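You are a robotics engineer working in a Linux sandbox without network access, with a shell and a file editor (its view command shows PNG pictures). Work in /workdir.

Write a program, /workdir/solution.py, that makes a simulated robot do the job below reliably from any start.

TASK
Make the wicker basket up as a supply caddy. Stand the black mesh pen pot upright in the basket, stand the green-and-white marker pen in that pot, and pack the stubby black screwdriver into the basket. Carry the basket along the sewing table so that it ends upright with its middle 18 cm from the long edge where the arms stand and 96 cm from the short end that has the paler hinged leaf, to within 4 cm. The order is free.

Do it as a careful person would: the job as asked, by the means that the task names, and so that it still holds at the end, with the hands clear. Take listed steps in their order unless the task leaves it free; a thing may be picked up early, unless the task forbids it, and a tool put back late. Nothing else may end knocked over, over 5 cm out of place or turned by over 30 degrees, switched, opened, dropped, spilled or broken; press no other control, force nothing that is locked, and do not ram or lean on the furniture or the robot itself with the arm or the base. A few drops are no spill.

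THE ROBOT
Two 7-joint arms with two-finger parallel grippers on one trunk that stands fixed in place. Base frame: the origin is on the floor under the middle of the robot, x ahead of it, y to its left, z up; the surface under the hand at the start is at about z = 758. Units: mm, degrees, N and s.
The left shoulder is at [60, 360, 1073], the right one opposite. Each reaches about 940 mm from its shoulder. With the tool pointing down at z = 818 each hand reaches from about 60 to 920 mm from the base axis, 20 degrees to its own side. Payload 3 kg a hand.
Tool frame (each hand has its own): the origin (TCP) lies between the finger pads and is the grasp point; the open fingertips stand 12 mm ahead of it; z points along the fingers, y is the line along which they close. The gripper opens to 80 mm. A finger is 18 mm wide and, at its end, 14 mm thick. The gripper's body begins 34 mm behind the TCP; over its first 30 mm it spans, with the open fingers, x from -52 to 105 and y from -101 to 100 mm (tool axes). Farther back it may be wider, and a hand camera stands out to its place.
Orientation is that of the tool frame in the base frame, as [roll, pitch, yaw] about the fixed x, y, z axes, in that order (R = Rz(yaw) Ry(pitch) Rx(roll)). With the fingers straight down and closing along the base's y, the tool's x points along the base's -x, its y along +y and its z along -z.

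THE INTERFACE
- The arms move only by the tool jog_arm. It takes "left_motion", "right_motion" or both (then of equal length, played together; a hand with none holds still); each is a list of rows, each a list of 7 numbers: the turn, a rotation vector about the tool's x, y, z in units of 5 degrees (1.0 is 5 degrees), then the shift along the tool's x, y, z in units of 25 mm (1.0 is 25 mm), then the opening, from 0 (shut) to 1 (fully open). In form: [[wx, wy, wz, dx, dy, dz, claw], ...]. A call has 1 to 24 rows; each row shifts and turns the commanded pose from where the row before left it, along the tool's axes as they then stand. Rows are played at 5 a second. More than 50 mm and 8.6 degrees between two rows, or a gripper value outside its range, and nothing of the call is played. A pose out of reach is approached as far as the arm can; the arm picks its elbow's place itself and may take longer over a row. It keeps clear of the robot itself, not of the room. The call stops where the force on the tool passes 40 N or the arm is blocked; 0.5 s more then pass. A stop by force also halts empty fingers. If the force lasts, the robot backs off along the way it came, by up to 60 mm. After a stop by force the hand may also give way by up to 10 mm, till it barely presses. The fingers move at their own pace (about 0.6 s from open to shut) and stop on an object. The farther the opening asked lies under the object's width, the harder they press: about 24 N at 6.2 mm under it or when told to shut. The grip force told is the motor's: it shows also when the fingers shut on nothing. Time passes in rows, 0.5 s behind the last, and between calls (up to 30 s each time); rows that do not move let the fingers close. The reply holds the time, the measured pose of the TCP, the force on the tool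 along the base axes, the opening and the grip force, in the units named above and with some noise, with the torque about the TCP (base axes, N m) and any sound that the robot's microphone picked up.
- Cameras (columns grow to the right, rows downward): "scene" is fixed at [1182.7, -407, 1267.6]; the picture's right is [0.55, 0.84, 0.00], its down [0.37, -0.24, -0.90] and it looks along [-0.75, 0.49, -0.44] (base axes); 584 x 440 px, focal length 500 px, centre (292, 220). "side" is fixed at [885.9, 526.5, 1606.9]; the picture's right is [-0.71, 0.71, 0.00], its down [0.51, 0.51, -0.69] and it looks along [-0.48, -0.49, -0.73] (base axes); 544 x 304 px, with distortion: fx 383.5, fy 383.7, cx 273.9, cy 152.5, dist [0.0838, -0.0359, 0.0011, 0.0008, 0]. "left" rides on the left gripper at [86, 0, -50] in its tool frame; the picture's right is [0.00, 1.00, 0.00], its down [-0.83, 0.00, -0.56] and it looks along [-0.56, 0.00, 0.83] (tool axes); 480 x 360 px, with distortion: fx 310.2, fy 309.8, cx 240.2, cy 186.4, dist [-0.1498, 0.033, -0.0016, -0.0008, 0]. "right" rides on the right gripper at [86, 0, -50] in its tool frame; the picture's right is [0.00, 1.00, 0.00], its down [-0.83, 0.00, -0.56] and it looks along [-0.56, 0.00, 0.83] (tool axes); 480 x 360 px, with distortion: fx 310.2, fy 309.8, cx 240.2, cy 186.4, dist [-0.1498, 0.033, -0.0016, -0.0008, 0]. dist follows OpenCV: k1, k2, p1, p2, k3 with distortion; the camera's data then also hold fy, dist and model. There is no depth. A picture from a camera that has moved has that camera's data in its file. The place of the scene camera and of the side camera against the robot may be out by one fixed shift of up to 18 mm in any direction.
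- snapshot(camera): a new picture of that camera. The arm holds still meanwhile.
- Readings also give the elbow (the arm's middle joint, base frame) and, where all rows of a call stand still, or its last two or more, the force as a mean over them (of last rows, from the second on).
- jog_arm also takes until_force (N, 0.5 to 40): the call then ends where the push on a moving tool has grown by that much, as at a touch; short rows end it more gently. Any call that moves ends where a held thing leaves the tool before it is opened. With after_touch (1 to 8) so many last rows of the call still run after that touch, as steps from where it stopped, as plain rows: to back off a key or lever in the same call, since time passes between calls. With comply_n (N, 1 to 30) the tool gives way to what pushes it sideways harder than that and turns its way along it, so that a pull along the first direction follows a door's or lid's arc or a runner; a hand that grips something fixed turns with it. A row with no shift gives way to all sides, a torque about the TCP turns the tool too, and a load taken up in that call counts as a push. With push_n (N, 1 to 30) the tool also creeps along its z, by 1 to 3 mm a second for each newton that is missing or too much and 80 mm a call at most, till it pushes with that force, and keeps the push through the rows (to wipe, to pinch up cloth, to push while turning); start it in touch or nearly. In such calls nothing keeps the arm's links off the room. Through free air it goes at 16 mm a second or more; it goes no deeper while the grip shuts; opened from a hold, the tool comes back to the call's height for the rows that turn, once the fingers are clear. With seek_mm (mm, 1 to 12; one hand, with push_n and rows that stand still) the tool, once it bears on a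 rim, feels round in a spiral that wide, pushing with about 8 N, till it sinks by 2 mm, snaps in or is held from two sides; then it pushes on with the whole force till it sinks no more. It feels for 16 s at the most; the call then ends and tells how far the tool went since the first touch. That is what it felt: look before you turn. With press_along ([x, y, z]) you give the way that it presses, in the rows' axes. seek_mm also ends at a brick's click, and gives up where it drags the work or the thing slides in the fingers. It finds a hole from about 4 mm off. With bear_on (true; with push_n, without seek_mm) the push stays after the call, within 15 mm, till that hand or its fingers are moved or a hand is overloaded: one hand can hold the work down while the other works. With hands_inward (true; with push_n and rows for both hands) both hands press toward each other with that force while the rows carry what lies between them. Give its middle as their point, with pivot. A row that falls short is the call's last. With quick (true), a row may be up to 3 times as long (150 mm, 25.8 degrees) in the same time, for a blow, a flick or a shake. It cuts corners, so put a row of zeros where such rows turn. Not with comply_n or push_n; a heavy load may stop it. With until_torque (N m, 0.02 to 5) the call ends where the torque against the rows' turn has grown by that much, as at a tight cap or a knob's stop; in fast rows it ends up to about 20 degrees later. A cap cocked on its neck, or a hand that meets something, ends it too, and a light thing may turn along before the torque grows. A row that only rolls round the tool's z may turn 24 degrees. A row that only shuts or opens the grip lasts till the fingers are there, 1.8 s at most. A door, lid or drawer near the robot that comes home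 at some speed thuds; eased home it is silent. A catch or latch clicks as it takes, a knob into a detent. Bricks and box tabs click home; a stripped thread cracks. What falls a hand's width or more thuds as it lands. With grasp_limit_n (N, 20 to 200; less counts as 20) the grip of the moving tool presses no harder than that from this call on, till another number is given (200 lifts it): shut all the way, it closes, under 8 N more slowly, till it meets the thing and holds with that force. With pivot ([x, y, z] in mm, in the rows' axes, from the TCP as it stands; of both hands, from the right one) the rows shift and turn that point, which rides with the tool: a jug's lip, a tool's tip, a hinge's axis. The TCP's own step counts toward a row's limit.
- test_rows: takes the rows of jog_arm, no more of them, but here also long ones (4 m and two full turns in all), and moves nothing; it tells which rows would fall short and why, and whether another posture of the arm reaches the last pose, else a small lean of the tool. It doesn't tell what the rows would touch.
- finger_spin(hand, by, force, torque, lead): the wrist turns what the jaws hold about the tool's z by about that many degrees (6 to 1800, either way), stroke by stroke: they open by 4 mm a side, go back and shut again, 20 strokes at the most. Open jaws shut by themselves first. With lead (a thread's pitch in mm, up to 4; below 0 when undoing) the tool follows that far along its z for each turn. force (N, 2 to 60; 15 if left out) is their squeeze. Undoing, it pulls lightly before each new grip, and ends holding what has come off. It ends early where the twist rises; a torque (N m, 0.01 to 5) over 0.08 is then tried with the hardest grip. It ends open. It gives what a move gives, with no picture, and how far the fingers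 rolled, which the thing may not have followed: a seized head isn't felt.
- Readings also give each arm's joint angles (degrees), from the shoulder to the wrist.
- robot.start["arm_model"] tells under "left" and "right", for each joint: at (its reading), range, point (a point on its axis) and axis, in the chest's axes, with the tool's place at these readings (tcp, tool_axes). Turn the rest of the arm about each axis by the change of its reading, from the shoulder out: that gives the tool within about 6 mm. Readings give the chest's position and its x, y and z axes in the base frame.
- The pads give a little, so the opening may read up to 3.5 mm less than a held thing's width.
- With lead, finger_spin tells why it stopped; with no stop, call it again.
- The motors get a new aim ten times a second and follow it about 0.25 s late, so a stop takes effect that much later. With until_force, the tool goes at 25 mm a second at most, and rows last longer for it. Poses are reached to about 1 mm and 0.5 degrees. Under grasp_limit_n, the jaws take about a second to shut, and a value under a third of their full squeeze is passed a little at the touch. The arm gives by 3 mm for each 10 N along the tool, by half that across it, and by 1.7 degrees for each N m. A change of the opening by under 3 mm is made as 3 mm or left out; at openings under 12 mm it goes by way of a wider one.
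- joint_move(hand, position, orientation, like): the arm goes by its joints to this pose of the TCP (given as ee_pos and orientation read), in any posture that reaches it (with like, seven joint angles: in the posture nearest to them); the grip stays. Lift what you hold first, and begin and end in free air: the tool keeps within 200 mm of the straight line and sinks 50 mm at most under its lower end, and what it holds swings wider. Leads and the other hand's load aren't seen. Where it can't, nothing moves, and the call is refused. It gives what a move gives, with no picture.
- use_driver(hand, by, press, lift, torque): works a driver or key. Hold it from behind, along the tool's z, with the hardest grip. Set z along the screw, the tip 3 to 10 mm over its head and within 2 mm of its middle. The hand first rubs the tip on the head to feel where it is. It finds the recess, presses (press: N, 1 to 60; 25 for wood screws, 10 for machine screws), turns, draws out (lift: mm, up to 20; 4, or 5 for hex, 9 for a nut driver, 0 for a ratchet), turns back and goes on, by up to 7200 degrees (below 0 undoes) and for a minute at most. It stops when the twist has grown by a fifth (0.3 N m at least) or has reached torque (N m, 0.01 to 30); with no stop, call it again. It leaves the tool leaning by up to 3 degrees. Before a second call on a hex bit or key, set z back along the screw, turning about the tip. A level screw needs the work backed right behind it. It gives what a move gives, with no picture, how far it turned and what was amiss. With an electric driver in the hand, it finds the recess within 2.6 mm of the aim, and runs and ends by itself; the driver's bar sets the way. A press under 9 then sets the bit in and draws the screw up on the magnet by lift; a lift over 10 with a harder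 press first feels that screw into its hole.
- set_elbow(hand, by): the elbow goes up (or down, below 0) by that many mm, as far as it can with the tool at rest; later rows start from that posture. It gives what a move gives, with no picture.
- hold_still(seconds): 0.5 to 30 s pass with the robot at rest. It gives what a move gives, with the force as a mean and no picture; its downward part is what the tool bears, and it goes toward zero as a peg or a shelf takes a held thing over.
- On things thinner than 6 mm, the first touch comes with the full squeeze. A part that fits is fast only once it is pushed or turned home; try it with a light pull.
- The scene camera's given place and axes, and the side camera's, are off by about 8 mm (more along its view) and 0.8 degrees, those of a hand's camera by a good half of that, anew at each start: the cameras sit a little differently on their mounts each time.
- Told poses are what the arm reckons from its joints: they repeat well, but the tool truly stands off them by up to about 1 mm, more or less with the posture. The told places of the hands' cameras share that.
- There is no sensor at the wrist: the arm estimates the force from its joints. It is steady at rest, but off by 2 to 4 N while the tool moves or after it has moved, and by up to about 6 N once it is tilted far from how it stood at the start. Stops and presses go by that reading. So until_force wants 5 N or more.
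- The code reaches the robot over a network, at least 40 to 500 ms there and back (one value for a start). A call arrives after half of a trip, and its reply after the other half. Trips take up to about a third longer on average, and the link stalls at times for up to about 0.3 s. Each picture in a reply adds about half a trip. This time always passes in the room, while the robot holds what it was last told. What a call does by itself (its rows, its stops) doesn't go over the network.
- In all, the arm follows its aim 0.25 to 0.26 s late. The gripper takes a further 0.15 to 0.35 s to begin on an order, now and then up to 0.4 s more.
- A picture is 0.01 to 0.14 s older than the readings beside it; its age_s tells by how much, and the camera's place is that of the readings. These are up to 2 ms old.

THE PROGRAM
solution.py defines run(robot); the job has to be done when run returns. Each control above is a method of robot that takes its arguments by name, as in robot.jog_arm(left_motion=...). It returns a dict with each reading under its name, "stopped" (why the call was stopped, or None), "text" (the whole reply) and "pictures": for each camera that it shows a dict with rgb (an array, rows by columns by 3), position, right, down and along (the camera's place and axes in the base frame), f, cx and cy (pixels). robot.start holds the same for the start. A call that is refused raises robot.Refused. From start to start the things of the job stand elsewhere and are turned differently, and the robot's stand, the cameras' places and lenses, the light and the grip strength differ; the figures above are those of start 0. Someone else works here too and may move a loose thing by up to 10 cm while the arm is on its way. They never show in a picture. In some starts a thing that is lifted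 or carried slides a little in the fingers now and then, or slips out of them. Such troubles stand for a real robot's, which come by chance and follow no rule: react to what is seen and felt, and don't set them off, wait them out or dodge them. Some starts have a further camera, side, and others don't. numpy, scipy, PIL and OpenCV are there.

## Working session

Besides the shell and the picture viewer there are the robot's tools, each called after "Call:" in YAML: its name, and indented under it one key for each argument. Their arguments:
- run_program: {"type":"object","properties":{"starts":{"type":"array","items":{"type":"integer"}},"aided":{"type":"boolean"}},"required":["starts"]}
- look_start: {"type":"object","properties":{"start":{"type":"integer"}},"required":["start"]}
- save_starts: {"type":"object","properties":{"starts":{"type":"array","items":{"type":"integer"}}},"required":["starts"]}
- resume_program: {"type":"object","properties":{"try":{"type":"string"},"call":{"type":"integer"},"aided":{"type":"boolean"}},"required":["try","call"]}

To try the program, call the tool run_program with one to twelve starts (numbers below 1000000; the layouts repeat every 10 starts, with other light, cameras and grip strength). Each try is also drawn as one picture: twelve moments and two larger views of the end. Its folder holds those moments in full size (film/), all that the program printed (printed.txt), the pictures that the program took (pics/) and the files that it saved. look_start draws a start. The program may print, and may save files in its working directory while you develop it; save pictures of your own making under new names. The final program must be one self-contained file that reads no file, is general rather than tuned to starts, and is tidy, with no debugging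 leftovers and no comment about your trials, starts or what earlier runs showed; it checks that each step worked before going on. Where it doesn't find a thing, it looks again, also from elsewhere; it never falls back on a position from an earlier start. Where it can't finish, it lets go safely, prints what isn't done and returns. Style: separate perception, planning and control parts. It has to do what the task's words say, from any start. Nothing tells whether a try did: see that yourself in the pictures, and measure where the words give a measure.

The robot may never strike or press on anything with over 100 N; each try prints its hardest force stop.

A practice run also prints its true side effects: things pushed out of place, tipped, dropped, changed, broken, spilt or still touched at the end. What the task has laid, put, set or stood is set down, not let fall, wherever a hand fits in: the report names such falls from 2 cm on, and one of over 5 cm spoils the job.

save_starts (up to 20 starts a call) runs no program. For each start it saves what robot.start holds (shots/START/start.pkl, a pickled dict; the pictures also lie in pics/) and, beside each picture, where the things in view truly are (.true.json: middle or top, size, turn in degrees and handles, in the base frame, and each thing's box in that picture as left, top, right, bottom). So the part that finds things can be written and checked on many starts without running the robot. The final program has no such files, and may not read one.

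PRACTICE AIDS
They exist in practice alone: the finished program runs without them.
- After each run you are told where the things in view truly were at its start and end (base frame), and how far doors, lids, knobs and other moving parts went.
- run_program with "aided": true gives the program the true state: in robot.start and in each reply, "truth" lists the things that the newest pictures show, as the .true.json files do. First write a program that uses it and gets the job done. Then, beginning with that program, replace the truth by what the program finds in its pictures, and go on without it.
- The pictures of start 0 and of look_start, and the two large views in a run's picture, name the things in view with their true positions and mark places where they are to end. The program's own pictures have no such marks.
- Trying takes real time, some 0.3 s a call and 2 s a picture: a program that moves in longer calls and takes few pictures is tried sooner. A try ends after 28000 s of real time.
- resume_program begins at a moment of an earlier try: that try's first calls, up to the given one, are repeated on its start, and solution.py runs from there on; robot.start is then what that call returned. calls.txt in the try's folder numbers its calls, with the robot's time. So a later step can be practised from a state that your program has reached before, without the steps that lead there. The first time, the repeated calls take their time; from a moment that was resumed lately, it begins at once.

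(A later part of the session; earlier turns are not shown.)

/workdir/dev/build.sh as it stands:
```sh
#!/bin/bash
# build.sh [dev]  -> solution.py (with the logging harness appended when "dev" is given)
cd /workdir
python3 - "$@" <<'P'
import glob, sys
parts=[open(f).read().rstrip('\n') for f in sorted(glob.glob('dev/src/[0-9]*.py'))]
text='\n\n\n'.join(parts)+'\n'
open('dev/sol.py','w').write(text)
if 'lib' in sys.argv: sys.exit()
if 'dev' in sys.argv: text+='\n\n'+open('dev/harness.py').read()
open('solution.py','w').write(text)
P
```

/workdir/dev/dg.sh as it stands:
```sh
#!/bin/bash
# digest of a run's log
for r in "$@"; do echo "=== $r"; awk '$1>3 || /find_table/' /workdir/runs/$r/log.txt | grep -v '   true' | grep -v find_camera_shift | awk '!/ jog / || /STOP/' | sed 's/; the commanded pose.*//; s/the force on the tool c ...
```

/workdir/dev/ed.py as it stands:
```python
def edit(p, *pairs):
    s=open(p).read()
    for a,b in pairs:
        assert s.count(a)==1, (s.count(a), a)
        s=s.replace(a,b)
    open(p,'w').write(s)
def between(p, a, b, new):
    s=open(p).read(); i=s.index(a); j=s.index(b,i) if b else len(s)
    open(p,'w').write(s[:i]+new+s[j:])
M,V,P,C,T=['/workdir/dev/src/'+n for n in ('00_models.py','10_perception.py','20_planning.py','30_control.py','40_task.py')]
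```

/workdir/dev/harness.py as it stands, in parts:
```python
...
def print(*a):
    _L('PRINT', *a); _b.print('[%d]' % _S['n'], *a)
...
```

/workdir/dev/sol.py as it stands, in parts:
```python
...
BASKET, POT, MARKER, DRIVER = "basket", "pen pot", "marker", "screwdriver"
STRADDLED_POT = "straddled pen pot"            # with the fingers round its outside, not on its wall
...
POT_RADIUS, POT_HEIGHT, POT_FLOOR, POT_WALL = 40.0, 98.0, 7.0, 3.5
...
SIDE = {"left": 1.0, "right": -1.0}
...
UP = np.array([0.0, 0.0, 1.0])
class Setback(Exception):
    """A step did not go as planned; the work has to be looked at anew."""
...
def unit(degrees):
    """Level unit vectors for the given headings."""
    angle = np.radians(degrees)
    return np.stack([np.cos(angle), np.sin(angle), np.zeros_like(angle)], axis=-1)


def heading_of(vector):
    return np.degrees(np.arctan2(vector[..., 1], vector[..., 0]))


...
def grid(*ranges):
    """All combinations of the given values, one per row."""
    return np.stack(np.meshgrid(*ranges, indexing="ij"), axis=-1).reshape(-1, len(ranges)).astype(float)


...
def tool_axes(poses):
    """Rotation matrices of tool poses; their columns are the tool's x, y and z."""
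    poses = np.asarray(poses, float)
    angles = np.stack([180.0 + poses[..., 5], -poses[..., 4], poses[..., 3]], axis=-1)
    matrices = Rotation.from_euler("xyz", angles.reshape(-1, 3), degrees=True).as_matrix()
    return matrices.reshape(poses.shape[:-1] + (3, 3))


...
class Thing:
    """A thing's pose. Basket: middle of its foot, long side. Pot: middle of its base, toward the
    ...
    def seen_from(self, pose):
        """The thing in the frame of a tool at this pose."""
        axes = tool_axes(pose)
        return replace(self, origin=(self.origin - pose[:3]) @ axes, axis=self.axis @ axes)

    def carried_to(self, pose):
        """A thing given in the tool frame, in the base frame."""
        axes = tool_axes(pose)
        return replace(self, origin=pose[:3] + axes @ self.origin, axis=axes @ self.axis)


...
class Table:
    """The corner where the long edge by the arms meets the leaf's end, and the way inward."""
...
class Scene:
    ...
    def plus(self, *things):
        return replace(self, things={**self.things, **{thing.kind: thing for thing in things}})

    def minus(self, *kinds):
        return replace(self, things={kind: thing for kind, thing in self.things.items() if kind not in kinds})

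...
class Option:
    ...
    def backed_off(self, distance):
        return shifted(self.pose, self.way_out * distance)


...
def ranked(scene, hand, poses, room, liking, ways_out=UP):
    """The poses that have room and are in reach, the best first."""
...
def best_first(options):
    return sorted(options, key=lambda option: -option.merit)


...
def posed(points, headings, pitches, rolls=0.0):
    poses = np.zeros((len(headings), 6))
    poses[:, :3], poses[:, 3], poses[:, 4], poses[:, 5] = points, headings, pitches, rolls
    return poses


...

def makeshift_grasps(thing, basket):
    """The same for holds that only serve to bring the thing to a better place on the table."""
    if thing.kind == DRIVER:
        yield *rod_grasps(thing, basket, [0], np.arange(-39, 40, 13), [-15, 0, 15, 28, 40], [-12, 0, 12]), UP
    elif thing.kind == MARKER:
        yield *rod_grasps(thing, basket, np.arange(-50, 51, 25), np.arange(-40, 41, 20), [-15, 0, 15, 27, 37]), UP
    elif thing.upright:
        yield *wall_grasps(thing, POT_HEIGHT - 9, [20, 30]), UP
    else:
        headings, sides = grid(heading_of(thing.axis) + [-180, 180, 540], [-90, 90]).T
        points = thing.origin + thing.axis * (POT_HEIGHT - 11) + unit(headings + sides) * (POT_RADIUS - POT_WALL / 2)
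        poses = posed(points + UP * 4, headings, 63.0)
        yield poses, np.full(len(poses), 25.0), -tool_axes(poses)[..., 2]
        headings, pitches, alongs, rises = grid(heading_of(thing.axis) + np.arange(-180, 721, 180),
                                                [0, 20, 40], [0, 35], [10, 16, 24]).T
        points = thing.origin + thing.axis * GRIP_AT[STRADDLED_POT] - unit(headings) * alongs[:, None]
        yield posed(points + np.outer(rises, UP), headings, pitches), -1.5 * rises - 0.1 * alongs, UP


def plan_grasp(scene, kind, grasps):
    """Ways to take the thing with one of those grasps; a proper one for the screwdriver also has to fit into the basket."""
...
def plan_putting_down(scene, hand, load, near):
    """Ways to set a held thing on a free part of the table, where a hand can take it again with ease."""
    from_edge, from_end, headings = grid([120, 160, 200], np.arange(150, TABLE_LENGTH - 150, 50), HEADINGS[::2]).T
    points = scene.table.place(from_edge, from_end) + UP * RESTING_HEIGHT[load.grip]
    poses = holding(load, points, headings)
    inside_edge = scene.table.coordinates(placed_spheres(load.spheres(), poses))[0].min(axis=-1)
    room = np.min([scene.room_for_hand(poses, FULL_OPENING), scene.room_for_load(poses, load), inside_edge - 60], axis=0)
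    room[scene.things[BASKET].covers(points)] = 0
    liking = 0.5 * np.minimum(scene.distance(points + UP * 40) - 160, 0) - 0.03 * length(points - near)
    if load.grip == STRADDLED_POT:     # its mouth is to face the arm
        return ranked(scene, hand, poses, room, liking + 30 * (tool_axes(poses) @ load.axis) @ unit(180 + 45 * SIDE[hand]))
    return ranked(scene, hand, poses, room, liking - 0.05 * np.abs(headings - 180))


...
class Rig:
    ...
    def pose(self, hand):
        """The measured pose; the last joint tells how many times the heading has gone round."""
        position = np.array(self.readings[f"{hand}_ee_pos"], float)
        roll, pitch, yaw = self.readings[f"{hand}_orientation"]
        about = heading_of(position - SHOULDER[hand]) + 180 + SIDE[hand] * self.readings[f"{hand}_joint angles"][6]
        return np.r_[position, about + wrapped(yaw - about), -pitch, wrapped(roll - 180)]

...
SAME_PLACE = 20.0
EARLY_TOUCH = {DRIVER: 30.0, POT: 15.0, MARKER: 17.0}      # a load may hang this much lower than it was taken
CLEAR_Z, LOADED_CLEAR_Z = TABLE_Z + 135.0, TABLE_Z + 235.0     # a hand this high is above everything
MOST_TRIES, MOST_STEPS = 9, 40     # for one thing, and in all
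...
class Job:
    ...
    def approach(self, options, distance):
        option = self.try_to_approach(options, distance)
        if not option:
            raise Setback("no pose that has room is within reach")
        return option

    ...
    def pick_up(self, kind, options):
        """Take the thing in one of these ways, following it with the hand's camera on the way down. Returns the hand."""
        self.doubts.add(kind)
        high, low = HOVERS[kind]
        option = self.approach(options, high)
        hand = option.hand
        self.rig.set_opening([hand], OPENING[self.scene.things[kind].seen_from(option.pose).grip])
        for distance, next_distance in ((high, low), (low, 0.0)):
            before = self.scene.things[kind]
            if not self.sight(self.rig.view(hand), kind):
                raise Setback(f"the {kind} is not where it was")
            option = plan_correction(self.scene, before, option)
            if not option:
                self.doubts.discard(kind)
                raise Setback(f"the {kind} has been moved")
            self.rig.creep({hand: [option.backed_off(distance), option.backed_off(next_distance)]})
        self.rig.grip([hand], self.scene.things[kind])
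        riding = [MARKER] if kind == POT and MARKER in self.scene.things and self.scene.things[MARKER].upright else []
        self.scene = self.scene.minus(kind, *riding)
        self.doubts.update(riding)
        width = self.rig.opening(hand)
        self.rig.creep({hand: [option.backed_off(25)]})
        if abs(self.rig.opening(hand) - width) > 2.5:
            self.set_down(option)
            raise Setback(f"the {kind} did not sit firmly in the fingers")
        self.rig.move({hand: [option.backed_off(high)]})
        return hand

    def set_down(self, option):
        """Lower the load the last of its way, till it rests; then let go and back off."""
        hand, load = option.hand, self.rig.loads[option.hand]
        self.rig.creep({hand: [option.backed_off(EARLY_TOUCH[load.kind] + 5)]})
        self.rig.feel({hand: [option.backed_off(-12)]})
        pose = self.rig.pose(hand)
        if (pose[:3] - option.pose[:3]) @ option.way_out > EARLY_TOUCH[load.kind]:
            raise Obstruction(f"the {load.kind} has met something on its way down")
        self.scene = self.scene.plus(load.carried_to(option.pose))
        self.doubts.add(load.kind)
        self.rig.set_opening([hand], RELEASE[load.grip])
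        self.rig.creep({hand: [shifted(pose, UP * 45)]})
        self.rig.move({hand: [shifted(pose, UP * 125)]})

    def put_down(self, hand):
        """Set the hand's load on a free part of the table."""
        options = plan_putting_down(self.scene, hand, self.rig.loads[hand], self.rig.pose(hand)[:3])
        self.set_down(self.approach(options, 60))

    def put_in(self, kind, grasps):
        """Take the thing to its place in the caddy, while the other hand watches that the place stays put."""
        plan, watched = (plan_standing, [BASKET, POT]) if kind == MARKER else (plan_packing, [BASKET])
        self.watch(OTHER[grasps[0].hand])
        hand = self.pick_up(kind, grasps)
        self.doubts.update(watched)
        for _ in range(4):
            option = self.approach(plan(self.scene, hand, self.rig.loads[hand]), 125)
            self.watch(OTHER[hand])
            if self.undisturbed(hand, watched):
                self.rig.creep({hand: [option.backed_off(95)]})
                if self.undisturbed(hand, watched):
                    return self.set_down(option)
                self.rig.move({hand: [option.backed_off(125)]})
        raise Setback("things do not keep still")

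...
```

```bash
cd /workdir/dev; cat > /tmp/e.py <<'E'
from ed import *
edit(P,
('''def makeshift_grasps(thing, basket):
    """The same for holds''','''def righting_grasps(pot, basket):
    """The same for a lying pot, by its wall, so that a turn of the hand stands it up."""
    headings, sides = grid(heading_of(pot.axis) + [-180, 180, 540], [-90, 90]).T
    points = pot.origin + pot.axis * (POT_HEIGHT - 11) + unit(headings + sides) * (POT_RADIUS - POT_WALL / 2)
    poses = posed(points + UP * 4, headings, 63.0)
    yield poses, np.full(len(poses), 25.0), -tool_axes(poses)[..., 2]


def makeshift_grasps(thing, basket):
    """The same for holds'''),
('''        headings, sides = grid(heading_of(thing.axis) + [-180, 180, 540], [-90, 90]).T
        points = thing.origin + thing.axis * (POT_HEIGHT - 11) + unit(headings + sides) * (POT_RADIUS - POT_WALL / 2)
        poses = posed(points + UP * 4, headings, 63.0)
        yield poses, np.full(len(poses), 25.0), -tool_axes(poses)[..., 2]
''','''        yield from righting_grasps(thing, basket)
'''),
('''    if load.grip == STRADDLED_POT:     # its mouth is to face the arm
        return ranked(scene, hand, poses, room, liking + 30 * (tool_axes(poses) @ load.axis) @ unit(180 + 45 * SIDE[hand]))
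    return ranked(scene, hand, poses, room, liking - 0.05 * np.abs(headings - 180))
''','''    if load.grip != STRADDLED_POT:
        return ranked(scene, hand, poses, room, liking - 0.05 * np.abs(headings - 180))
    facing_arm = (tool_axes(poses) @ load.axis) @ unit(180 + 45 * SIDE[hand])
    options = ranked(scene, hand, poses, room, liking + 30 * facing_arm)[:200]
    sequels = [plan_grasp(scene.plus(load.carried_to(option.pose)), POT, righting_grasps) for option in options]
    return [replace(option, merit=option.merit + (sequel[0].merit if sequel else -100)) for option, sequel in zip(options, sequels)]
'''))
edit(T,
('''EARLY_TOUCH = {DRIVER: 30.0, POT: 15.0, MARKER: 17.0}      # a load may hang this much lower than it was taken
''','''MOST_SAG = 35.0                # a load may hang this much lower than it was taken
EARLY_TOUCH = {DRIVER: 30.0, POT: 15.0, MARKER: 17.0}      # in the caddy, a touch any higher may be on another thing
'''),
('''            self.set_down(option)
            raise Setback(f"the {kind} did not sit''','''            self.set_down(option, 20.0)
            raise Setback(f"the {kind} did not sit'''),
('''    def set_down(self, option):
        """Lower the load the last of its way, till it rests; then let go and back off."""''',
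'''    def set_down(self, option, early):
        """Lower the load the last of its way, till it rests, at most so much early; then let go and back off."""'''),
('option.backed_off(EARLY_TOUCH[load.kind] + 5)','option.backed_off(early + 5)'),
('option.way_out > EARLY_TOUCH[load.kind]:','option.way_out > early:'),
('self.set_down(self.approach(options, 60))','self.set_down(self.approach(options, 60), MOST_SAG)'),
('return self.set_down(option)','return self.set_down(option, EARLY_TOUCH[kind])'))
E
python3 /tmp/e.py; grep -n "set_down" harness.py; cd ..; dev/build.sh lib; cat > /tmp/t.py <<'E'
import sys,time; sys.path.insert(0,'/workdir/dev')
from sol import *
table=Table(np.array([480.,750,758]),unit(0.))
bas=Thing(BASKET,np.array([586.,132,758]),unit(88.))
pot=Thing(POT,np.array([636.,421,798])-unit(-151.)*49,unit(-151.))
sc=Scene(table,{BASKET:bas,POT:pot})
g=plan_grasp(sc,POT,makeshift_grasps)[0]; print(g)
load=pot.seen_from(g.pose); t=time.time()
o=best_first(plan_putting_down(sc.minus(POT),g.hand,load,g.pose[:3])); print(time.time()-t)
for x in o[:4]: print(x.pose.round(),x.merit, plan_grasp(sc.plus(load.carried_to(x.pose)),POT,makeshift_grasps)[0])
E
OMP_NUM_THREADS=1 python3 /tmp/t.py
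```

```text
62:for _m in ('pick_up', 'set_down', 'put_in', 'carry', 'locate', 'bring_within_reach', 'put_down', 'rest', 'watch', 'look_at', 'review'):
Option(hand='left', pose=array([642.12233795, 424.39366734, 808.        , 209.        ,
         0.        ,   0.        ]), merit=np.float64(-16.649787179856503), way_out=array([0., 0., 1.]))
0.15846896171569824
[619. 414. 808. 240.   0.   0.] 50.150629256421425 Option(hand='left', pose=array([619.        , 413.62693304, 808.        , 240.        ,
         0.        ,   0.        ]), merit=np.float64(-15.963410045200298), way_out=array([0., 0., 1.]))
[644. 429. 808. 210.   0.   0.] 49.573723009312076 Option(hand='left', pose=array([643.62693304, 429.        , 808.        , 210.        ,
         0.        ,   0.        ]), merit=np.float64(-16.68393218340401), way_out=array([0., 0., 1.]))
[659. 414. 808. 240.   0.   0.] 49.573723009312076 Option(hand='left', pose=array([659.        , 413.62693304, 808.        , 240.        ,
         0.        ,   0.        ]), merit=np.float64(-16.68393218340401), way_out=array([0., 0., 1.]))
[619. 464. 808. 240.   0.   0.] 48.68894546546619 Option(hand='left', pose=array([619.        , 463.62693304, 808.        , 240.        ,
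         0.        ,   0.        ]), merit=np.float64(-16.139634698118513), way_out=array([0., 0., 1.]))Traceback (most recent call last):
  File "/tmp/e.py", line 1, in <module>
    from ed import *
ModuleNotFoundError: No module named 'ed'
```

```bash
cd /workdir/dev; PYTHONPATH=. python3 /tmp/e.py; cd ..; dev/build.sh lib; OMP_NUM_THREADS=1 python3 /tmp/t.py; sed -n 55,75p dev/harness.py
```

```text
Option(hand='left', pose=array([642.12233795, 424.39366734, 808.        , 209.        ,
         0.        ,   0.        ]), merit=np.float64(-16.649787179856503), way_out=array([0., 0., 1.]))
0.536665678024292
[619. 564. 808. 240.   0.   0.] 73.55863450445321 Option(hand='left', pose=array([563.37452831, 543.78078987, 802.        ,  60.        ,
        63.        ,   0.        ]), merit=np.float64(27.85796873012383), way_out=array([-0.44550326, -0.77163428,  0.4539905 ]))
[659. 564. 808. 240.   0.   0.] 72.7546583199589 Option(hand='left', pose=array([603.37452831, 543.78078987, 802.        ,  60.        ,
        63.        ,   0.        ]), merit=np.float64(27.174574817092147), way_out=array([-0.44550326, -0.77163428,  0.4539905 ]))
[644. 529. 808. 210.   0.   0.] 68.01261379270524 Option(hand='left', pose=array([623.78078987, 473.37452831, 802.        ,  30.        ,
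        63.        ,   0.        ]), merit=np.float64(20.982053373384502), way_out=array([-0.77163428, -0.44550326,  0.4539905 ]))
[619. 514. 808. 240.   0.   0.] 65.71190647339625 Option(hand='left', pose=array([563.37452831, 493.78078987, 802.        ,  60.        ,
        63.        ,   0.        ]), merit=np.float64(18.514781048261085), way_out=array([-0.44550326, -0.77163428,  0.4539905 ]))
    v = _view(s, hand, fresh); _S['view'] += 1; v._id = _S['view']
    p = dict(s.readings['pictures'][hand]); p['rgb'] = cv2.imencode('.png', p['rgb'])[1]
    with open('views.pkl', 'ab') as f:
        _pickle.dump(dict(id=v._id, call=_S['n'], hand=hand, picture=p, tint=s.tints[hand], shift=np.median(s.camera_shifts[hand], axis=0), truth=dict(_S['truth']), caller=_sys._getframe(1).f_code.co_name,
                          readings={k: x for k, x in s.readings.items() if k.startswith(HANDS)}, loads={h: (l.kind, l.origin, l.axis) for h, l in s.loads.items()}), f)
    return v
Rig.view = _view2
for _m in ('pick_up', 'set_down', 'put_in', 'carry', 'locate', 'bring_within_reach', 'put_down', 'rest', 'watch', 'look_at', 'review'):
    def _mk(name, f):
        def g(s, *a, **k):
            _L('>>', name, *[x if isinstance(x, (str, np.ndarray)) else x.pose if isinstance(x, Option) else x.origin if isinstance(x, Thing) else '' for x in a]); return f(s, *a, **k)
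        return g
    if hasattr(Job, _m): setattr(Job, _m, _mk(_m, getattr(Job, _m)))
_run = run
def run(robot):
    try: _run(_Robot(robot))
    except Exception:
        _L(_tb.format_exc()); raise
```

```bash
cd /workdir; dev/build.sh dev; grep -c CHAOS solution.py
```

```text
0
```

Call:
run_program:
  starts: [40,41,42,43,44,45,46,47,48,49]
  aided: true

```text
start 40: the program ran to its end; ended at 314 s after 166 calls; force stops 0; side effects: none; picture: runs/022_start40/film.png
truly, at the start (base frame, mm): pen pot middle [518.0, 365.0, 807.0], turned 29.0 degrees; basket top [660.0, 100.0, 766.0], turned -90.0 degrees; marker pen middle [718.0, -133.0, 767.0], turned 12.0 degrees; stubby screwdriver middle [683.0, -239.0, 774.0], turned -87.0 degrees; finished-work basket middle [660.0, 100.0, 808.0], turned -90.0 degrees; table front top [660.0, -60.0, 758.0], turned -90.0 degrees
truly, at the end (base frame, mm): pen pot middle [644.0, -111.0, 815.0], turned 29.0 degrees; basket top [649.0, -162.0, 766.0], turned -89.0 degrees; marker pen middle [646.0, -93.0, 837.0], turned -90.0 degrees; stubby screwdriver middle [670.0, -195.0, 782.0], turned 2.0 degrees; finished-work basket middle [649.0, -162.0, 808.0], turned -89.0 degrees; table front top [660.0, -60.0, 758.0], turned -90.0 degrees
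truly, parts that move: foot pressure screw turns from -180 (shut) to 180 (open) degrees: 0 at the start, 0 to 0 on the way, 0 at the end; winder spindle turns from 0 (shut) to 360 (open) degrees: 0 at the start, 0 to 0 on the way, 0 at the end; needle bar slides from -3 (shut) to 29 (open) mm: 7.7 at the start, 7.7 to 7.7 on the way, 7.7 at the end; stitch length lever turns from 30 (shut) to -28 (open) degrees: 22 at the start, 22 to 22 on the way, 22 at the end; middle table drawer slides from 0 (shut) to 240 (open) mm: 0 at the start, 0 to 0 on the way, 0 at the end; hand crank turns from 0 (shut) to 360 (open) degrees: -0 at the start, -0 to -0 on the way, -0 at the end; hand wheel turns from 0 (shut) to 360 (open) degrees: -0 at the start, -0 to -0 on the way, -0 at the end; presser foot slides from 0 (shut) to 10 (open) mm: 1 at the start, 1 to 1 on the way, 1 at the end
[106] Setback: the marker has left the left hand.
[128] Setback: the basket has left the left hand.
[166] Done: the caddy is made up and stands at its place.

start 41: the program ran to its end; ended at 205 s after 109 calls; force stops 0; side effects: none; picture: runs/022_start41/film.png
truly, at the start (base frame, mm): pen pot middle [546.0, 476.0, 807.0], turned 116.0 degrees; basket top [639.0, 8.0, 766.0], turned -81.0 degrees; marker pen middle [589.0, -487.0, 767.0], turned -105.0 degrees; stubby screwdriver middle [834.0, -305.0, 774.0], turned -66.0 degrees; finished-work basket middle [639.0, 8.0, 808.0], turned -81.0 degrees; table front top [660.0, -160.0, 758.0], turned -90.0 degrees
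truly, at the end (base frame, mm): pen pot middle [638.0, -302.0, 815.0], turned 107.0 degrees; basket top [652.0, -256.0, 766.0], turned -90.0 degrees; marker pen middle [627.0, -294.0, 835.0], turned -40.0 degrees; stubby screwdriver middle [672.0, -230.0, 782.0], turned -1.0 degrees; finished-work basket middle [652.0, -256.0, 808.0], turned -90.0 degrees; table front top [660.0, -160.0, 758.0], turned -90.0 degrees
truly, parts that move: winder spindle turns from 0 (shut) to 360 (open) degrees: 0 at the start, 0 to 0 on the way, 0 at the end; foot pressure screw turns from -180 (shut) to 180 (open) degrees: 0 at the start, 0 to 0 on the way, 0 at the end; thread take-up lever slides from -35 (shut) to 12 (open) mm: -0 at the start, -0 to -0 on the way, -0 at the end; hand crank turns from 0 (shut) to 360 (open) degrees: -0 at the start, -0 to -0 on the way, -0 at the end; hand wheel turns from 0 (shut) to 360 (open) degrees: -0 at the start, -0 to -0 on the way, -0 at the end; bobbin winder lever turns from 0 (shut) to 50 (open) degrees: 0 at the start, 0 to 0 on the way, 0 at the end; needle bar slides from -3 (shut) to 29 (open) mm: 7.7 at the start, 7.7 to 7.7 on the way, 7.7 at the end; stitch length lever turns from 30 (shut) to -28 (open) degrees: 22 at the start, 22 to 22 on the way, 22 at the end
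[109] Done: the caddy is made up and stands at its place.

start 42: the program ran to its end; ended at 313 s after 164 calls; force stops 0; side effects: pen pot tipped; picture: runs/022_start42/film.png
truly, at the start (base frame, mm): pen pot middle [536.0, 446.0, 807.0], turned 126.0 degrees; basket top [644.0, 21.0, 766.0], turned 3.0 degrees; marker pen middle [535.0, -372.0, 767.0], turned -114.0 degrees; stubby screwdriver middle [606.0, -485.0, 774.0], turned -159.0 degrees; finished-work basket middle [644.0, 21.0, 808.0], turned 3.0 degrees; table front top [610.0, -110.0, 758.0], turned -90.0 degrees; mobile phone middle [785.0, -365.0, 762.0], turned -86.0 degrees
truly, at the end (base frame, mm): pen pot middle [668.0, 461.0, 798.0], turned 97.0 degrees; basket top [613.0, -199.0, 766.0], turned -1.0 degrees; marker pen middle [535.0, -372.0, 767.0], turned -114.0 degrees; stubby screwdriver middle [587.0, -214.0, 782.0], turned -92.0 degrees; finished-work basket middle [613.0, -199.0, 808.0], turned -1.0 degrees; table front top [610.0, -110.0, 758.0], turned -90.0 degrees
truly, parts that move: winder spindle turns from 0 (shut) to 360 (open) degrees: 0 at the start, 0 to 0 on the way, 0 at the end; foot pressure screw turns from -180 (shut) to 180 (open) degrees: 0 at the start, 0 to 0 on the way, 0 at the end; stitch length lever turns from 30 (shut) to -28 (open) degrees: 22 at the start, 22 to 22 on the way, 22 at the end; needle bar slides from -3 (shut) to 29 (open) mm: 7.7 at the start, 7.7 to 7.7 on the way, 7.7 at the end; bobbin winder lever turns from 0 (shut) to 50 (open) degrees: 0 at the start, 0 to 0 on the way, 0 at the end; thread tension dial turns from -120 (shut) to 120 (open) degrees: 0 at the start, 0 to 0 on the way, 0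 at the end; hand wheel turns from 0 (shut) to 360 (open) degrees: -0 at the start, -0 to -0 on the way, -0 at the end; presser foot slides from 0 (shut) to 10 (open) mm: 1 at the start, 1 to 1 on the way, 1 at the end
[47] Setback: the pen pot has left the left hand.
[136] Setback: the pen pot is nowhere to be seen.
[164] Not done: stand the pen pot in the basket.
[164] Not done: stand the marker in the pot.

start 43: the program ran to its end; ended at 235 s after 117 calls; force stops 0; side effects: none; picture: runs/022_start43/film.png
truly, at the start (base frame, mm): pen pot middle [668.0, 373.0, 807.0], turned 105.0 degrees; basket top [660.0, 116.0, 766.0], turned -91.0 degrees; marker pen middle [839.0, -207.0, 767.0], turned -159.0 degrees; stubby screwdriver middle [550.0, -163.0, 774.0], turned -25.0 degrees; finished-work basket middle [660.0, 116.0, 808.0], turned -91.0 degrees; table front top [660.0, -110.0, 758.0], turned -90.0 degrees
truly, at the end (base frame, mm): pen pot middle [671.0, -161.0, 815.0], turned 105.0 degrees; basket top [655.0, -212.0, 766.0], turned -90.0 degrees; marker pen middle [673.0, -145.0, 836.0], turned 86.0 degrees; stubby screwdriver middle [632.0, -237.0, 782.0], turned 173.0 degrees; finished-work basket middle [655.0, -212.0, 808.0], turned -90.0 degrees; table front top [660.0, -110.0, 758.0], turned -90.0 degrees
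truly, parts that move: foot pressure screw turns from -180 (shut) to 180 (open) degrees: 0 at the start, 0 to 0 on the way, 0 at the end; needle bar slides from -3 (shut) to 29 (open) mm: 7.7 at the start, 7.7 to 7.7 on the way, 7.7 at the end; stitch length lever turns from 30 (shut) to -28 (open) degrees: 22 at the start, 22 to 22 on the way, 22 at the end; winder spindle turns from 0 (shut) to 360 (open) degrees: 0 at the start, 0 to 0 on the way, 0 at the end; presser foot slides from 0 (shut) to 10 (open) mm: 1 at the start, 1 to 1 on the way, 1 at the end; slide plate slides from 0 (shut) to 52 (open) mm: 0 at the start, 0 to 0 on the way, 0 at the end; thread tension dial turns from -120 (shut) to 120 (open) degrees: 0 at the start, 0 to 0 on the way, 0 at the end; presser foot lever turns from 0 (shut) to 80 (open) degrees: -0 at the start, -0 to -0 on the way, -0 at the end
[14] Setback: the screwdriver has been moved.
[117] Done: the caddy is made up and stands at its place.

start 44: the program ran to its end; ended at 301 s after 135 calls; force stops 0; side effects: none; picture: runs/022_start44/film.png
truly, at the start (base frame, mm): pen pot middle [693.0, 449.0, 807.0], turned -60.0 degrees; basket top [660.0, 50.0, 766.0], turned -90.0 degrees; marker pen middle [658.0, -384.0, 767.0], turned -142.0 degrees; stubby screwdriver middle [766.0, -176.0, 774.0], turned 19.0 degrees; finished-work basket middle [660.0, 50.0, 808.0], turned -90.0 degrees; table front top [660.0, -110.0, 758.0], turned -90.0 degrees; mobile phone middle [835.0, -365.0, 762.0], turned -86.0 degrees; hand crank middle [1050.0, -248.0, 956.0], turned to -0.0 degrees (shut 0.0, open 360.0); winder spindle middle [1038.0, -108.0, 950.0], turned to 0.0 degrees (shut 0.0,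 open 360.0)
truly, at the end (base frame, mm): pen pot middle [653.0, -150.0, 815.0], turned -123.0 degrees; basket top [651.0, -205.0, 766.0], turned -90.0 degrees; marker pen middle [662.0, -135.0, 836.0], turned -123.0 degrees; stubby screwdriver middle [667.0, -238.0, 782.0], turned 1.0 degrees; finished-work basket middle [651.0, -205.0, 808.0], turned -90.0 degrees; table front top [660.0, -110.0, 758.0], turned -90.0 degrees
truly, parts that move: hand crank turns from 0 (shut) to 360 (open) degrees: -0 at the start, -0 to -0 on the way, -0 at the end; winder spindle turns from 0 (shut) to 360 (open) degrees: 0 at the start, 0 to 0 on the way, 0 at the end; thread take-up lever slides from -35 (shut) to 12 (open) mm: -0 at the start, -0 to -0 on the way, -0 at the end; foot pressure screw turns from -180 (shut) to 180 (open) degrees: 0 at the start, 0 to 0 on the way, 0 at the end; presser foot slides from 0 (shut) to 10 (open) mm: 1 at the start, 1 to 1 on the way, 1 at the end; hand wheel turns from 0 (shut) to 360 (open) degrees: -0 at the start, -0 to -0 on the way, -0 at the end; bobbin winder lever turns from 0 (shut) to 50 (open) degrees: 0 at the start, 0 to 0 on the way, 0 at the end; stitch length lever turns from 30 (shut) to -28 (open) degrees: 22 at the start, 22 to 22 on the way, 22 at the end
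[135] Done: the caddy is made up and stands at its place.

start 45: the program ran to its end; ended at 246 s after 112 calls; force stops 0; side effects: none; picture: runs/022_start45/film.png
truly, at the start (base frame, mm): pen pot middle [579.0, 404.0, 807.0], turned 75.0 degrees; basket top [647.0, 167.0, 766.0], turned 88.0 degrees; marker pen middle [596.0, -359.0, 767.0], turned -7.0 degrees; stubby screwdriver middle [829.0, -216.0, 774.0], turned 103.0 degrees; finished-work basket middle [647.0, 167.0, 808.0], turned 88.0 degrees; table front top [660.0, -110.0, 758.0], turned -90.0 degrees
truly, at the end (base frame, mm): pen pot middle [657.0, -152.0, 815.0], turned 106.0 degrees; basket top [652.0, -209.0, 766.0], turned 90.0 degrees; marker pen middle [667.0, -139.0, 836.0], turned 57.0 degrees; stubby screwdriver middle [670.0, -235.0, 782.0], turned 1.0 degrees; finished-work basket middle [652.0, -209.0, 808.0], turned 90.0 degrees; table front top [660.0, -110.0, 758.0], turned -90.0 degrees
truly, parts that move: stitch length lever turns from 30 (shut) to -28 (open) degrees: 22 at the start, 22 to 22 on the way, 22 at the end; hand crank turns from 0 (shut) to 360 (open) degrees: -0 at the start, -0 to -0 on the way, -0 at the end; hand wheel turns from 0 (shut) to 360 (open) degrees: -0 at the start, -0 to -0 on the way, -0 at the end; winder spindle turns from 0 (shut) to 360 (open) degrees: 0 at the start, 0 to 0 on the way, 0 at the end; bobbin winder lever turns from 0 (shut) to 50 (open) degrees: 0 at the start, 0 to 0 on the way, 0 at the end; middle table drawer slides from 0 (shut) to 240 (open) mm: 0 at the start, 0 to 0 on the way, 0 at the end; thread take-up lever slides from -35 (shut) to 12 (open) mm: -0 at the start, -0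 to -0 on the way, -0 at the end; needle bar slides from -3 (shut) to 29 (open) mm: 7.7 at the start, 7.7 to 7.7 on the way, 7.7 at the end
[112] Done: the caddy is made up and stands at its place.

start 46: the program ran to its end; ended at 247 s after 113 calls; force stops 0; side effects: none; picture: runs/022_start46/film.png
truly, at the start (base frame, mm): pen pot middle [540.0, 419.0, 807.0], turned -180.0 degrees; basket top [610.0, 100.0, 766.0], turned -90.0 degrees; marker pen middle [509.0, -167.0, 767.0], turned 36.0 degrees; stubby screwdriver middle [627.0, -431.0, 774.0], turned 105.0 degrees; finished-work basket middle [610.0, 100.0, 808.0], turned -90.0 degrees; table front top [610.0, -60.0, 758.0], turned -90.0 degrees
truly, at the end (base frame, mm): pen pot middle [606.0, -104.0, 815.0], turned -152.0 degrees; basket top [603.0, -159.0, 766.0], turned -91.0 degrees; marker pen middle [600.0, -111.0, 833.0], turned 48.0 degrees; stubby screwdriver middle [623.0, -190.0, 782.0], turned 1.0 degrees; finished-work basket middle [603.0, -159.0, 808.0], turned -91.0 degrees; table front top [610.0, -60.0, 758.0], turned -90.0 degrees
truly, parts that move: foot pressure screw turns from -180 (shut) to 180 (open) degrees: 0 at the start, 0 to 0 on the way, 0 at the end; winder spindle turns from 0 (shut) to 360 (open) degrees: 0 at the start, 0 to 0 on the way, 0 at the end; bobbin winder lever turns from 0 (shut) to 50 (open) degrees: 0 at the start, 0 to 0 on the way, 0 at the end; stitch length lever turns from 30 (shut) to -28 (open) degrees: 22 at the start, 22 to 22 on the way, 22 at the end; hand crank turns from 0 (shut) to 360 (open) degrees: -0 at the start, -0 to -0 on the way, -0 at the end; hand wheel turns from 0 (shut) to 360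 (open) degrees: -0 at the start, -0 to -0 on the way, -0 at the end; needle bar slides from -3 (shut) to 29 (open) mm: 7.7 at the start, 7.7 to 7.7 on the way, 7.7 at the end; presser foot slides from 0 (shut) to 10 (open) mm: 1 at the start, 1 to 1 on the way, 1 at the end
[113] Done: the caddy is made up and stands at its place.

start 47: the program ran to its end; ended at 214 s after 117 calls; force stops 0; side effects: none; picture: runs/022_start47/film.png
truly, at the start (base frame, mm): pen pot middle [539.0, 602.0, 807.0], turned -72.0 degrees; basket top [590.0, 130.0, 766.0], turned -98.0 degrees; marker pen middle [625.0, -351.0, 767.0], turned 145.0 degrees; stubby screwdriver middle [620.0, -179.0, 774.0], turned -112.0 degrees; finished-work basket middle [590.0, 130.0, 808.0], turned -98.0 degrees; table front top [610.0, -60.0, 758.0], turned -90.0 degrees; winder spindle middle [988.0, -58.0, 950.0], turned to 0.0 degrees (shut 0.0, open 360.0); hand crank middle [1000.0, -198.0, 956.0], turned to -0.0 degrees (shut 0.0, open 360.0); navy thread spool middle [1000.0, -18.0, 968.0], turned -90.0 degrees; hand wheel middle [1000.0, -119.0, 903.0], turned to -0.0 degrees (shut 0.0, open 360.0); bobbin winder lever middle [1031.0, -62.0, 954.0], turned to 0.0 degrees (shut 0.0, open 50.0); stitch length lever middle [948.0, -56.0, 829.0], turned to 22.0 degrees (shut 30.0, open -28.0)
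truly, at the end (base frame, mm): pen pot middle [597.0, -97.0, 815.0], turned -37.0 degrees; basket top [601.0, -155.0, 766.0], turned -89.0 degrees; marker pen middle [589.0, -81.0, 836.0], turned -66.0 degrees; stubby screwdriver middle [621.0, -181.0, 782.0], turned -1.0 degrees; finished-work basket middle [601.0, -155.0, 808.0], turned -89.0 degrees; table front top [610.0, -60.0, 758.0], turned -90.0 degrees
truly, parts that move: winder spindle turns from 0 (shut) to 360 (open) degrees: 0 at the start, 0 to 0 on the way, 0 at the end; hand crank turns from 0 (shut) to 360 (open) degrees: -0 at the start, -0 to -0 on the way, -0 at the end; hand wheel turns from 0 (shut) to 360 (open) degrees: -0 at the start, -0 to -0 on the way, -0 at the end; bobbin winder lever turns from 0 (shut) to 50 (open) degrees: 0 at the start, 0 to 0 on the way, 0 at the end; stitch length lever turns from 30 (shut) to -28 (open) degrees: 22 at the start, 22 to 22 on the way, 22 at the end; foot pressure screw turns from -180 (shut) to 180 (open) degrees: 0 at the start, 0 to 0 on the way, 0 at the end; thread take-up lever slides from -35 (shut) to 12 (open) mm: -0 at the start, -0 to -0 on the way, -0 at the end; needle bar slides from -3 (shut) to 29 (open) mm: 7.7 at the start, 7.7 to 7.7 on the way, 7.7 at the end
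[14] Setback: the screwdriver has been moved.
[117] Done: the caddy is made up and stands at its place.

start 48: the program ran to its end; ended at 236 s after 112 calls; force stops 0; side effects: none; picture: runs/022_start48/film.png
truly, at the start (base frame, mm): pen pot middle [701.0, 333.0, 807.0], turned -91.0 degrees; basket top [660.0, 0.0, 766.0], turned -90.0 degrees; marker pen middle [592.0, -372.0, 767.0], turned 94.0 degrees; stubby screwdriver middle [765.0, -286.0, 774.0], turned 140.0 degrees; finished-work basket middle [660.0, 0.0, 808.0], turned -90.0 degrees; table front top [660.0, -160.0, 758.0], turned -90.0 degrees
truly, at the end (base frame, mm): pen pot middle [652.0, -214.0, 815.0], turned -95.0 degrees; basket top [649.0, -262.0, 766.0], turned -90.0 degrees; marker pen middle [664.0, -201.0, 836.0], turned 52.0 degrees; stubby screwdriver middle [629.0, -285.0, 782.0], turned -178.0 degrees; finished-work basket middle [649.0, -262.0, 808.0], turned -90.0 degrees; table front top [660.0, -160.0, 758.0], turned -90.0 degrees
truly, parts that move: stitch length lever turns from 30 (shut) to -28 (open) degrees: 22 at the start, 22 to 22 on the way, 22 at the end; hand crank turns from 0 (shut) to 360 (open) degrees: -0 at the start, -0 to -0 on the way, -0 at the end; hand wheel turns from 0 (shut) to 360 (open) degrees: -0 at the start, -0 to -0 on the way, -0 at the end; winder spindle turns from 0 (shut) to 360 (open) degrees: 0 at the start, 0 to 0 on the way, 0 at the end; bobbin winder lever turns from 0 (shut) to 50 (open) degrees: 0 at the start, 0 to 0 on the way, 0 at the end; thread take-up lever slides from -35 (shut) to 12 (open) mm: -0 at the start, -0 to -0 on the way, -0 at the end; needle bar slides from -3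 (shut) to 29 (open) mm: 7.7 at the start, 7.7 to 7.7 on the way, 7.7 at the end; foot pressure screw turns from -180 (shut) to 180 (open) degrees: 0 at the start, 0 to 0 on the way, 0 at the end
[112] Done: the caddy is made up and stands at its place.

start 49: the program ran to its end; ended at 216 s after 114 calls; force stops 0; side effects: none; picture: runs/022_start49/film.png
truly, at the start (base frame, mm): pen pot middle [542.0, 422.0, 807.0], turned 113.0 degrees; basket top [623.0, 16.0, 766.0], turned 101.0 degrees; marker pen middle [572.0, -299.0, 767.0], turned -108.0 degrees; stubby screwdriver middle [663.0, -576.0, 774.0], turned -152.0 degrees; finished-work basket middle [623.0, 16.0, 808.0], turned 101.0 degrees; table front top [660.0, -160.0, 758.0], turned -90.0 degrees
truly, at the end (base frame, mm): pen pot middle [656.0, -209.0, 815.0], turned 101.0 degrees; basket top [654.0, -255.0, 766.0], turned 90.0 degrees; marker pen middle [663.0, -191.0, 837.0], turned -118.0 degrees; stubby screwdriver middle [635.0, -287.0, 782.0], turned -179.0 degrees; finished-work basket middle [654.0, -255.0, 808.0], turned 90.0 degrees; table front top [660.0, -160.0, 758.0], turned -90.0 degrees
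truly, parts that move: winder spindle turns from 0 (shut) to 360 (open) degrees: 0 at the start, 0 to 0 on the way, 0 at the end; middle table drawer slides from 0 (shut) to 240 (open) mm: 0 at the start, 0 to 0 on the way, 0 at the end; right table drawer slides from 0 (shut) to 240 (open) mm: 0 at the start, 0 to 0 on the way, 0 at the end; stitch length lever turns from 30 (shut) to -28 (open) degrees: 22 at the start, 22 to 22 on the way, 22 at the end; needle bar slides from -3 (shut) to 29 (open) mm: 7.7 at the start, 7.7 to 7.7 on the way, 7.7 at the end; foot pressure screw turns from -180 (shut) to 180 (open) degrees: 0 at the start, 0 to 0 on the way, 0 at the end; presser foot slides from 0 (shut) to 10 (open) mm: 1 at the start, 1 to 1 on the way, 1 at the end; left table drawer slides from 0 (shut) to 240 (open) mm: 0 at the start, 0 to 0 on the way, 0 at the end
[114] Done: the caddy is made up and stands at its place.
```

```bash
cd /workdir; W=170 dev/dg.sh 022_start42 | awk '$1>44 && $1<138' | grep -v '>> locate\|>> review' | head -70; cat dev/t_views.py | head -50
```

```text
 47 102.0 jog left 4 [537.4, 486.0, 948.8] [180.0, 0.2, -179.9] F [-0.2, 1.0, -0.4] o 0.0 q7 -14.9 STOP row 4 (left hand): the held thing left the tool
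 47 102.0 SOUND heard thud
 47 102.0 PRINT Setback: the pen pot has left the left hand.
 48 103.3 >> look_at [538.4 448.1 758. ] 
 51 106.3 v13 pen pot score 0.42 at [667.5 460.5 798. ] hd 7 el 0 ERR [-0.5 -0.5 0. ] 0 (tilt 90) 0.6s
 51 106.3 >> look_at [667.5 460.5 798. ] 
 54 109.7 v14 pen pot score 0.41 at [665.8 459. 798. ] hd 9 el 0 ERR [-2.2 -2. 0. ] 0 (tilt 90) 1.6s
 54 109.7 >> look_at [538.4 448.1 758. ] 
 57 114.2 v15 pen pot score 0.42 at [667.5 462.5 798. ] hd 7 el 0 ERR [-0.5 1.5 0. ] 0 (tilt 90) 0.5s
 57 114.2 >> look_at [667.5 462.5 798. ] 
 60 117.4 v16 pen pot score 0.40 at [667.3 463.8 798. ] hd 6 el 0 ERR [-0.7 2.8 0. ] 0 (tilt 90) 1.4s
 63 122.8 v17 pen pot score 0.26 at [837.4 167.3 798. ] hd 119 el 0 ERR [ 169.4 -293.7 0. ] 0 (tilt 90) 1.3s
 63 122.8 v18 pen pot score 0.26 at [497.6 -36. 798. ] hd 58 el 0 ERR [-170.4 -497. 0. ] 0 (tilt 90) 0.8s
 66 129.4 v19 pen pot score 0.51 at [671.1 463.3 798. ] hd 7 el 0 ERR [3.1 2.3 0. ] 0 (tilt 90) 1.7s
 66 129.4 v20 pen pot score 0.40 at [ 847. -309.7 798. ] hd -94 el 0 ERR [ 179. -770.7 0. ] 0 (tilt 90) 0.6s
 66 129.4 >> look_at [622.5 456.9 758. ] 
 69 136.4 v21 pen pot score 0.35 at [667.7 462.2 798. ] hd 6 el 0 ERR [-0.3 1.2 0. ] 0 (tilt 90) 1.0s
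 69 136.4 >> look_at [667.7 462.2 798. ] 
 72 140.1 v22 pen pot score 0.30 at [600.8 481.4 798. ] hd 178 el 0 ERR [-67.2 20.4 0. ] 0 (tilt 90) 1.4s
 72 140.1 >> look_at [ 850.7 -260.8 758. ] 
 75 148.9 v23 pen pot score 0.36 at [ 854.9 -306.4 798. ] hd 56 el 0 ERR [ 186.9 -767.4 0. ] 0 (tilt 90) 0.7s
 75 148.9 >> look_at [ 854.9 -306.4 798. ] 
 78 154.5 v24 pen pot score 0.36 at [ 782.3 -384.8 798. ] hd -173 el 0 ERR [ 114.3 -845.8 0. ] 0 (tilt 90) 0.5s
 81 159.2 v25 pen pot score 0.26 at [742.2 517.8 798. ] hd 62 el 0 ERR [74.2 56.8 0. ] 0 (tilt 90) 1.6s
 81 159.2 v26 pen pot score 0.38 at [ 760.4 -353.4 798. ] hd 0 el 0 ERR [ 92.4 -814.4 0. ] 0 (tilt 90) 0.8s
 81 159.2 >> look_at [ 711.4 -353.4 758. ] 
 84 165.8 v27 pen pot score 0.36 at [ 748.9 -378.4 807. ] hd 0 el 90 ERR [ 80.9 -839.4 9. ] 0 (tilt 90) 0.6s
 84 165.8 v27 pen pot score 0.36 at [ 748.9 -378.4 807. ] hd 0 el 90 ERR [ 80.9 -839.4 9. ] 0 (tilt 90) 0.6s
 84 165.8 >> look_at [642.1 22.5 758. ] 
 87 171.3 v28 pen pot score 0.27 at [596.1 24.5 815. ] hd 0 el 90 ERR [ -71.9 -436.5 17. ] 0 (tilt 90) 0.2s
 87 171.3 v28 pen pot score 0.27 at [596.1 24.5 815. ] hd 0 el 90 ERR [ -71.9 -436.5 17. ] 0 (tilt 90) 0.2s
 87 171.3 >> look_at [636.5 131.4 758. ] 
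 90 174.6 v29 pen pot score 0.23 at [659.7 66.3 806. ] hd 64 el 0 ERR [ -8.3 -394.7 8. ] 0 (tilt 90) 0.2s
 90 174.6 v29 pen pot score 0.23 at [659.7 66.3 806. ] hd 64 el 0 ERR [ -8.3 -394.7 8. ] 0 (tilt 90) 0.2s
 90 174.6 >> look_at [647.7 -86.3 758. ] 
 93 178.3 v30 pen pot score 0.25 at [586.9 62.7 806. ] hd 108 el 0 ERR [ -81.1 -398.3 8. ] 0 (tilt 90) 0.3s
 93 178.3 v30 pen pot score 0.25 at [586.9 62.7 806. ] hd 108 el 0 ERR [ -81.1 -398.3 8. ] 0 (tilt 90) 0.3s
 93 178.3 >> look_at [800.9 30.7 758. ] 
 96 182.0 v31 pen pot score 0.20 at [952.9 -98.6 798. ] hd -20 el 0 ERR [ 284.9 -559.6 0. ] 0 (tilt 90) 0.2s
 96 182.0 v31 pen pot score 0.20 at [952.9 -98.6 798. ] hd -20 el 0 ERR [ 284.9 -559.6 0. ] 0 (tilt 90) 0.2s
 96 182.0 >> look_at [483.3 14.4 758. ] 
 99 186.1 v32 pen pot score 0.27 at [656.9 19.2 806. ] hd -24 el 0 ERR [ -11.1 -441.8 8. ] 0 (tilt 90) 0.3s
 99 186.1 v32 pen pot score 0.27 at [656.9 19.2 806. ] hd -24 el 0 ERR [ -11.1 -441.8 8. ] 0 (tilt 90) 0.3s
103 194.3 v33 pen pot score 0.29 at [388.6 368.3 798. ] hd -163 el 0 ERR [-279.4 -92.7 0. ] 0 (tilt 90) 1.5s
103 194.3 v34 pen pot score 0.27 at [ 387.8 -246.8 798. ] hd 163 el 0 ERR [-280.2 -707.8 0. ] 0 (tilt 90) 1.0s
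106 201.1 v35 pen pot score 0.52 at [671.2 463.7 798. ] hd 7 el 0 ERR [3.2 2.7 0. ] 0 (tilt 90) 2.0s
106 201.1 v36 pen pot score 0.40 at [ 751.7 -399.3 798. ] hd 1 el 0 ERR [ 83.7 -860.3 0. ] 0 (tilt 90) 0.7s
106 201.1 >> look_at [622.5 457.9 758. ] 
109 207.9 v37 pen pot score 0.36 at [668.3 462.2 798. ] hd 6 el 0 ERR [0.3 1.2 0. ] 0 (tilt 90) 0.9s
109 207.9 >> look_at [668.3 462.2 798. ] 
112 211.5 v38 pen pot score 0.30 at [590.5 468.9 798. ] hd 162 el 0 ERR [-77.5 7.9 0. ] 0 (tilt 90) 1.6s
112 211.5 >> look_at [ 702.7 -400.4 758. ] 
115 217.6 v39 pen pot score 0.35 at [ 746.2 -361.9 807. ] hd 0 el 90 ERR [ 78.2 -822.9 9. ] 0 (tilt 90) 0.6s
115 217.6 v39 pen pot score 0.35 at [ 746.2 -361.9 807. ] hd 0 el 90 ERR [ 78.2 -822.9 9. ] 0 (tilt 90) 0.5s
118 222.7 v40 pen pot score 0.25 at [719.1 450.5 798. ] hd -26 el 0 ERR [ 51.1 -10.5 0. ] 0 (tilt 90) 1.6s
118 222.7 v41 pen pot score 0.35 at [ 766.8 -349.7 798. ] hd -4 el 0 ERR [ 98.8 -810.7 0. ] 0 (tilt 90) 0.9s
118 222.7 >> look_at [ 717.9 -346. 758. ] 
121 229.8 v42 pen pot score 0.39 at [ 751.4 -376. 807. ] hd 0 el 90 ERR [ 83.4 -837. 9. ] 0 (tilt 90) 0.7s
121 229.8 v42 pen pot score 0.39 at [ 751.4 -376. 807. ] hd 0 el 90 ERR [ 83.4 -837. 9. ] 0 (tilt 90) 0.6s
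121 229.8 >> look_at [642.1 22.5 758. ] 
124 235.4 v43 pen pot score 0.29 at [598.1 23.5 815. ] hd 0 el 90 ERR [ -69.9 -437.5 17. ] 0 (tilt 90) 0.2s
124 235.4 v43 pen pot score 0.29 at [598.1 23.5 815. ] hd 0 el 90 ERR [ -69.9 -437.5 17. ] 0 (tilt 90) 0.2s
124 235.4 >> look_at [636.5 131.4 758. ] 
127 238.8 v44 pen pot score 0.24 at [602.1 -8. 806. ] hd -136 el 0 ERR [ -65.9 -469. 8. ] 0 (tilt 90) 0.2s
127 238.8 v44 pen pot score 0.24 at [602.1 -8. 806. ] hd -136 el 0 ERR [ -65.9 -469. 8. ] 0 (tilt 90) 0.2s
127 238.8 >> look_at [647.7 -86.3 758. ] 
130 242.7 v45 pen pot score 0.26 at [586.9 61.6 806. ] hd 107 el 0 ERR [ -81.1 -399.4 8. ] 0 (tilt 90) 0.2s
130 242.7 v45 pen pot score 0.26 at [586.9 61.6 806. ] hd 107 el 0 ERR [ -81.1 -399.4 8. ] 0 (tilt 90) 0.2s
130 242.7 >> look_at [800.9 30.7 758. ] 
133 246.5 v46 pen pot score 0.20 at [ 952. -100.1 798. ] hd -21 el 0 ERR [ 284. -561.1 0. ] 0 (tilt 90) 0.2s
import sys, glob
sys.path.insert(0,'/workdir/dev')
from vshow import *
from t_draw import draw
np.set_printoptions(precision=1,suppress=True,linewidth=160)
def table_of(T):
    t=T["table front"]["top"]; return Table(np.array([t[0]-180,t[1]+860,758.]),unit(0.))
def true_things(T):
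    k={}
    b=T['finished-work basket']; k[BASKET]=Thing(BASKET,at_height(b['centre'],TABLE_Z),unit(b['yaw']))
    if 'pen pot' in T: k[POT]=Thing(POT,np.array(T['pen pot']['centre'])-UP*49,UP)
    if 'marker pen' in T: k[MARKER]=Thing(MARKER,np.array(T['marker pen']['centre']),unit(T['marker pen']['yaw']))
    if 'stubby screwdriver' in T: k[DRIVER]=Thing(DRIVER,np.array(T['stubby screwdriver']['handles'][0]),unit(T['stubby screwdriver']['yaw']))
    return k
if __name__=='__main__':
    kind={'b':BASKET,'p':POT,'m':MARKER,'d':DRIVER}[sys.argv[1]]; maps=sys.argv[2].split(',') if sys.argv[2]!='-' else []; out=[]
    for a in sys.argv[3:]:
        run,ids=a.split(':'); ids=[int(i) for i in ids.split(',')] if ids else None; run=glob.glob('/workdir/runs/'+run)[0]
        for d in views(run):
            if ids and d['id'] not in ids: continue
            v,rig=view_of(d); k=true_things(d['truth']); f=find_near(v,kind,k[kind].origin,130,table_of(d["truth"]),k); e=f.origin-k[kind].origin
            print(run[-8:],d['id'],d['caller'],'%.2f'%f.score,e,'along %.1f'%(e@k[kind].axis),'hd %.0f'%wrapped(heading_of(f.axis)-heading_of(k[kind].axis)))
            im=d['picture']['rgb'].copy(); draw(im,v,f); out.append((f"{run.split('start')[-1]} v{d['id']}",im[...,::-1]))
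            for m in maps: out.append((m,np.repeat((np.nan_to_num(v.maps[m],nan=0.3)*255).astype(np.uint8)[...,None],3,2)))
    cv2.imwrite('/workdir/dev/m.png',sheet(out,4,480,360))
```

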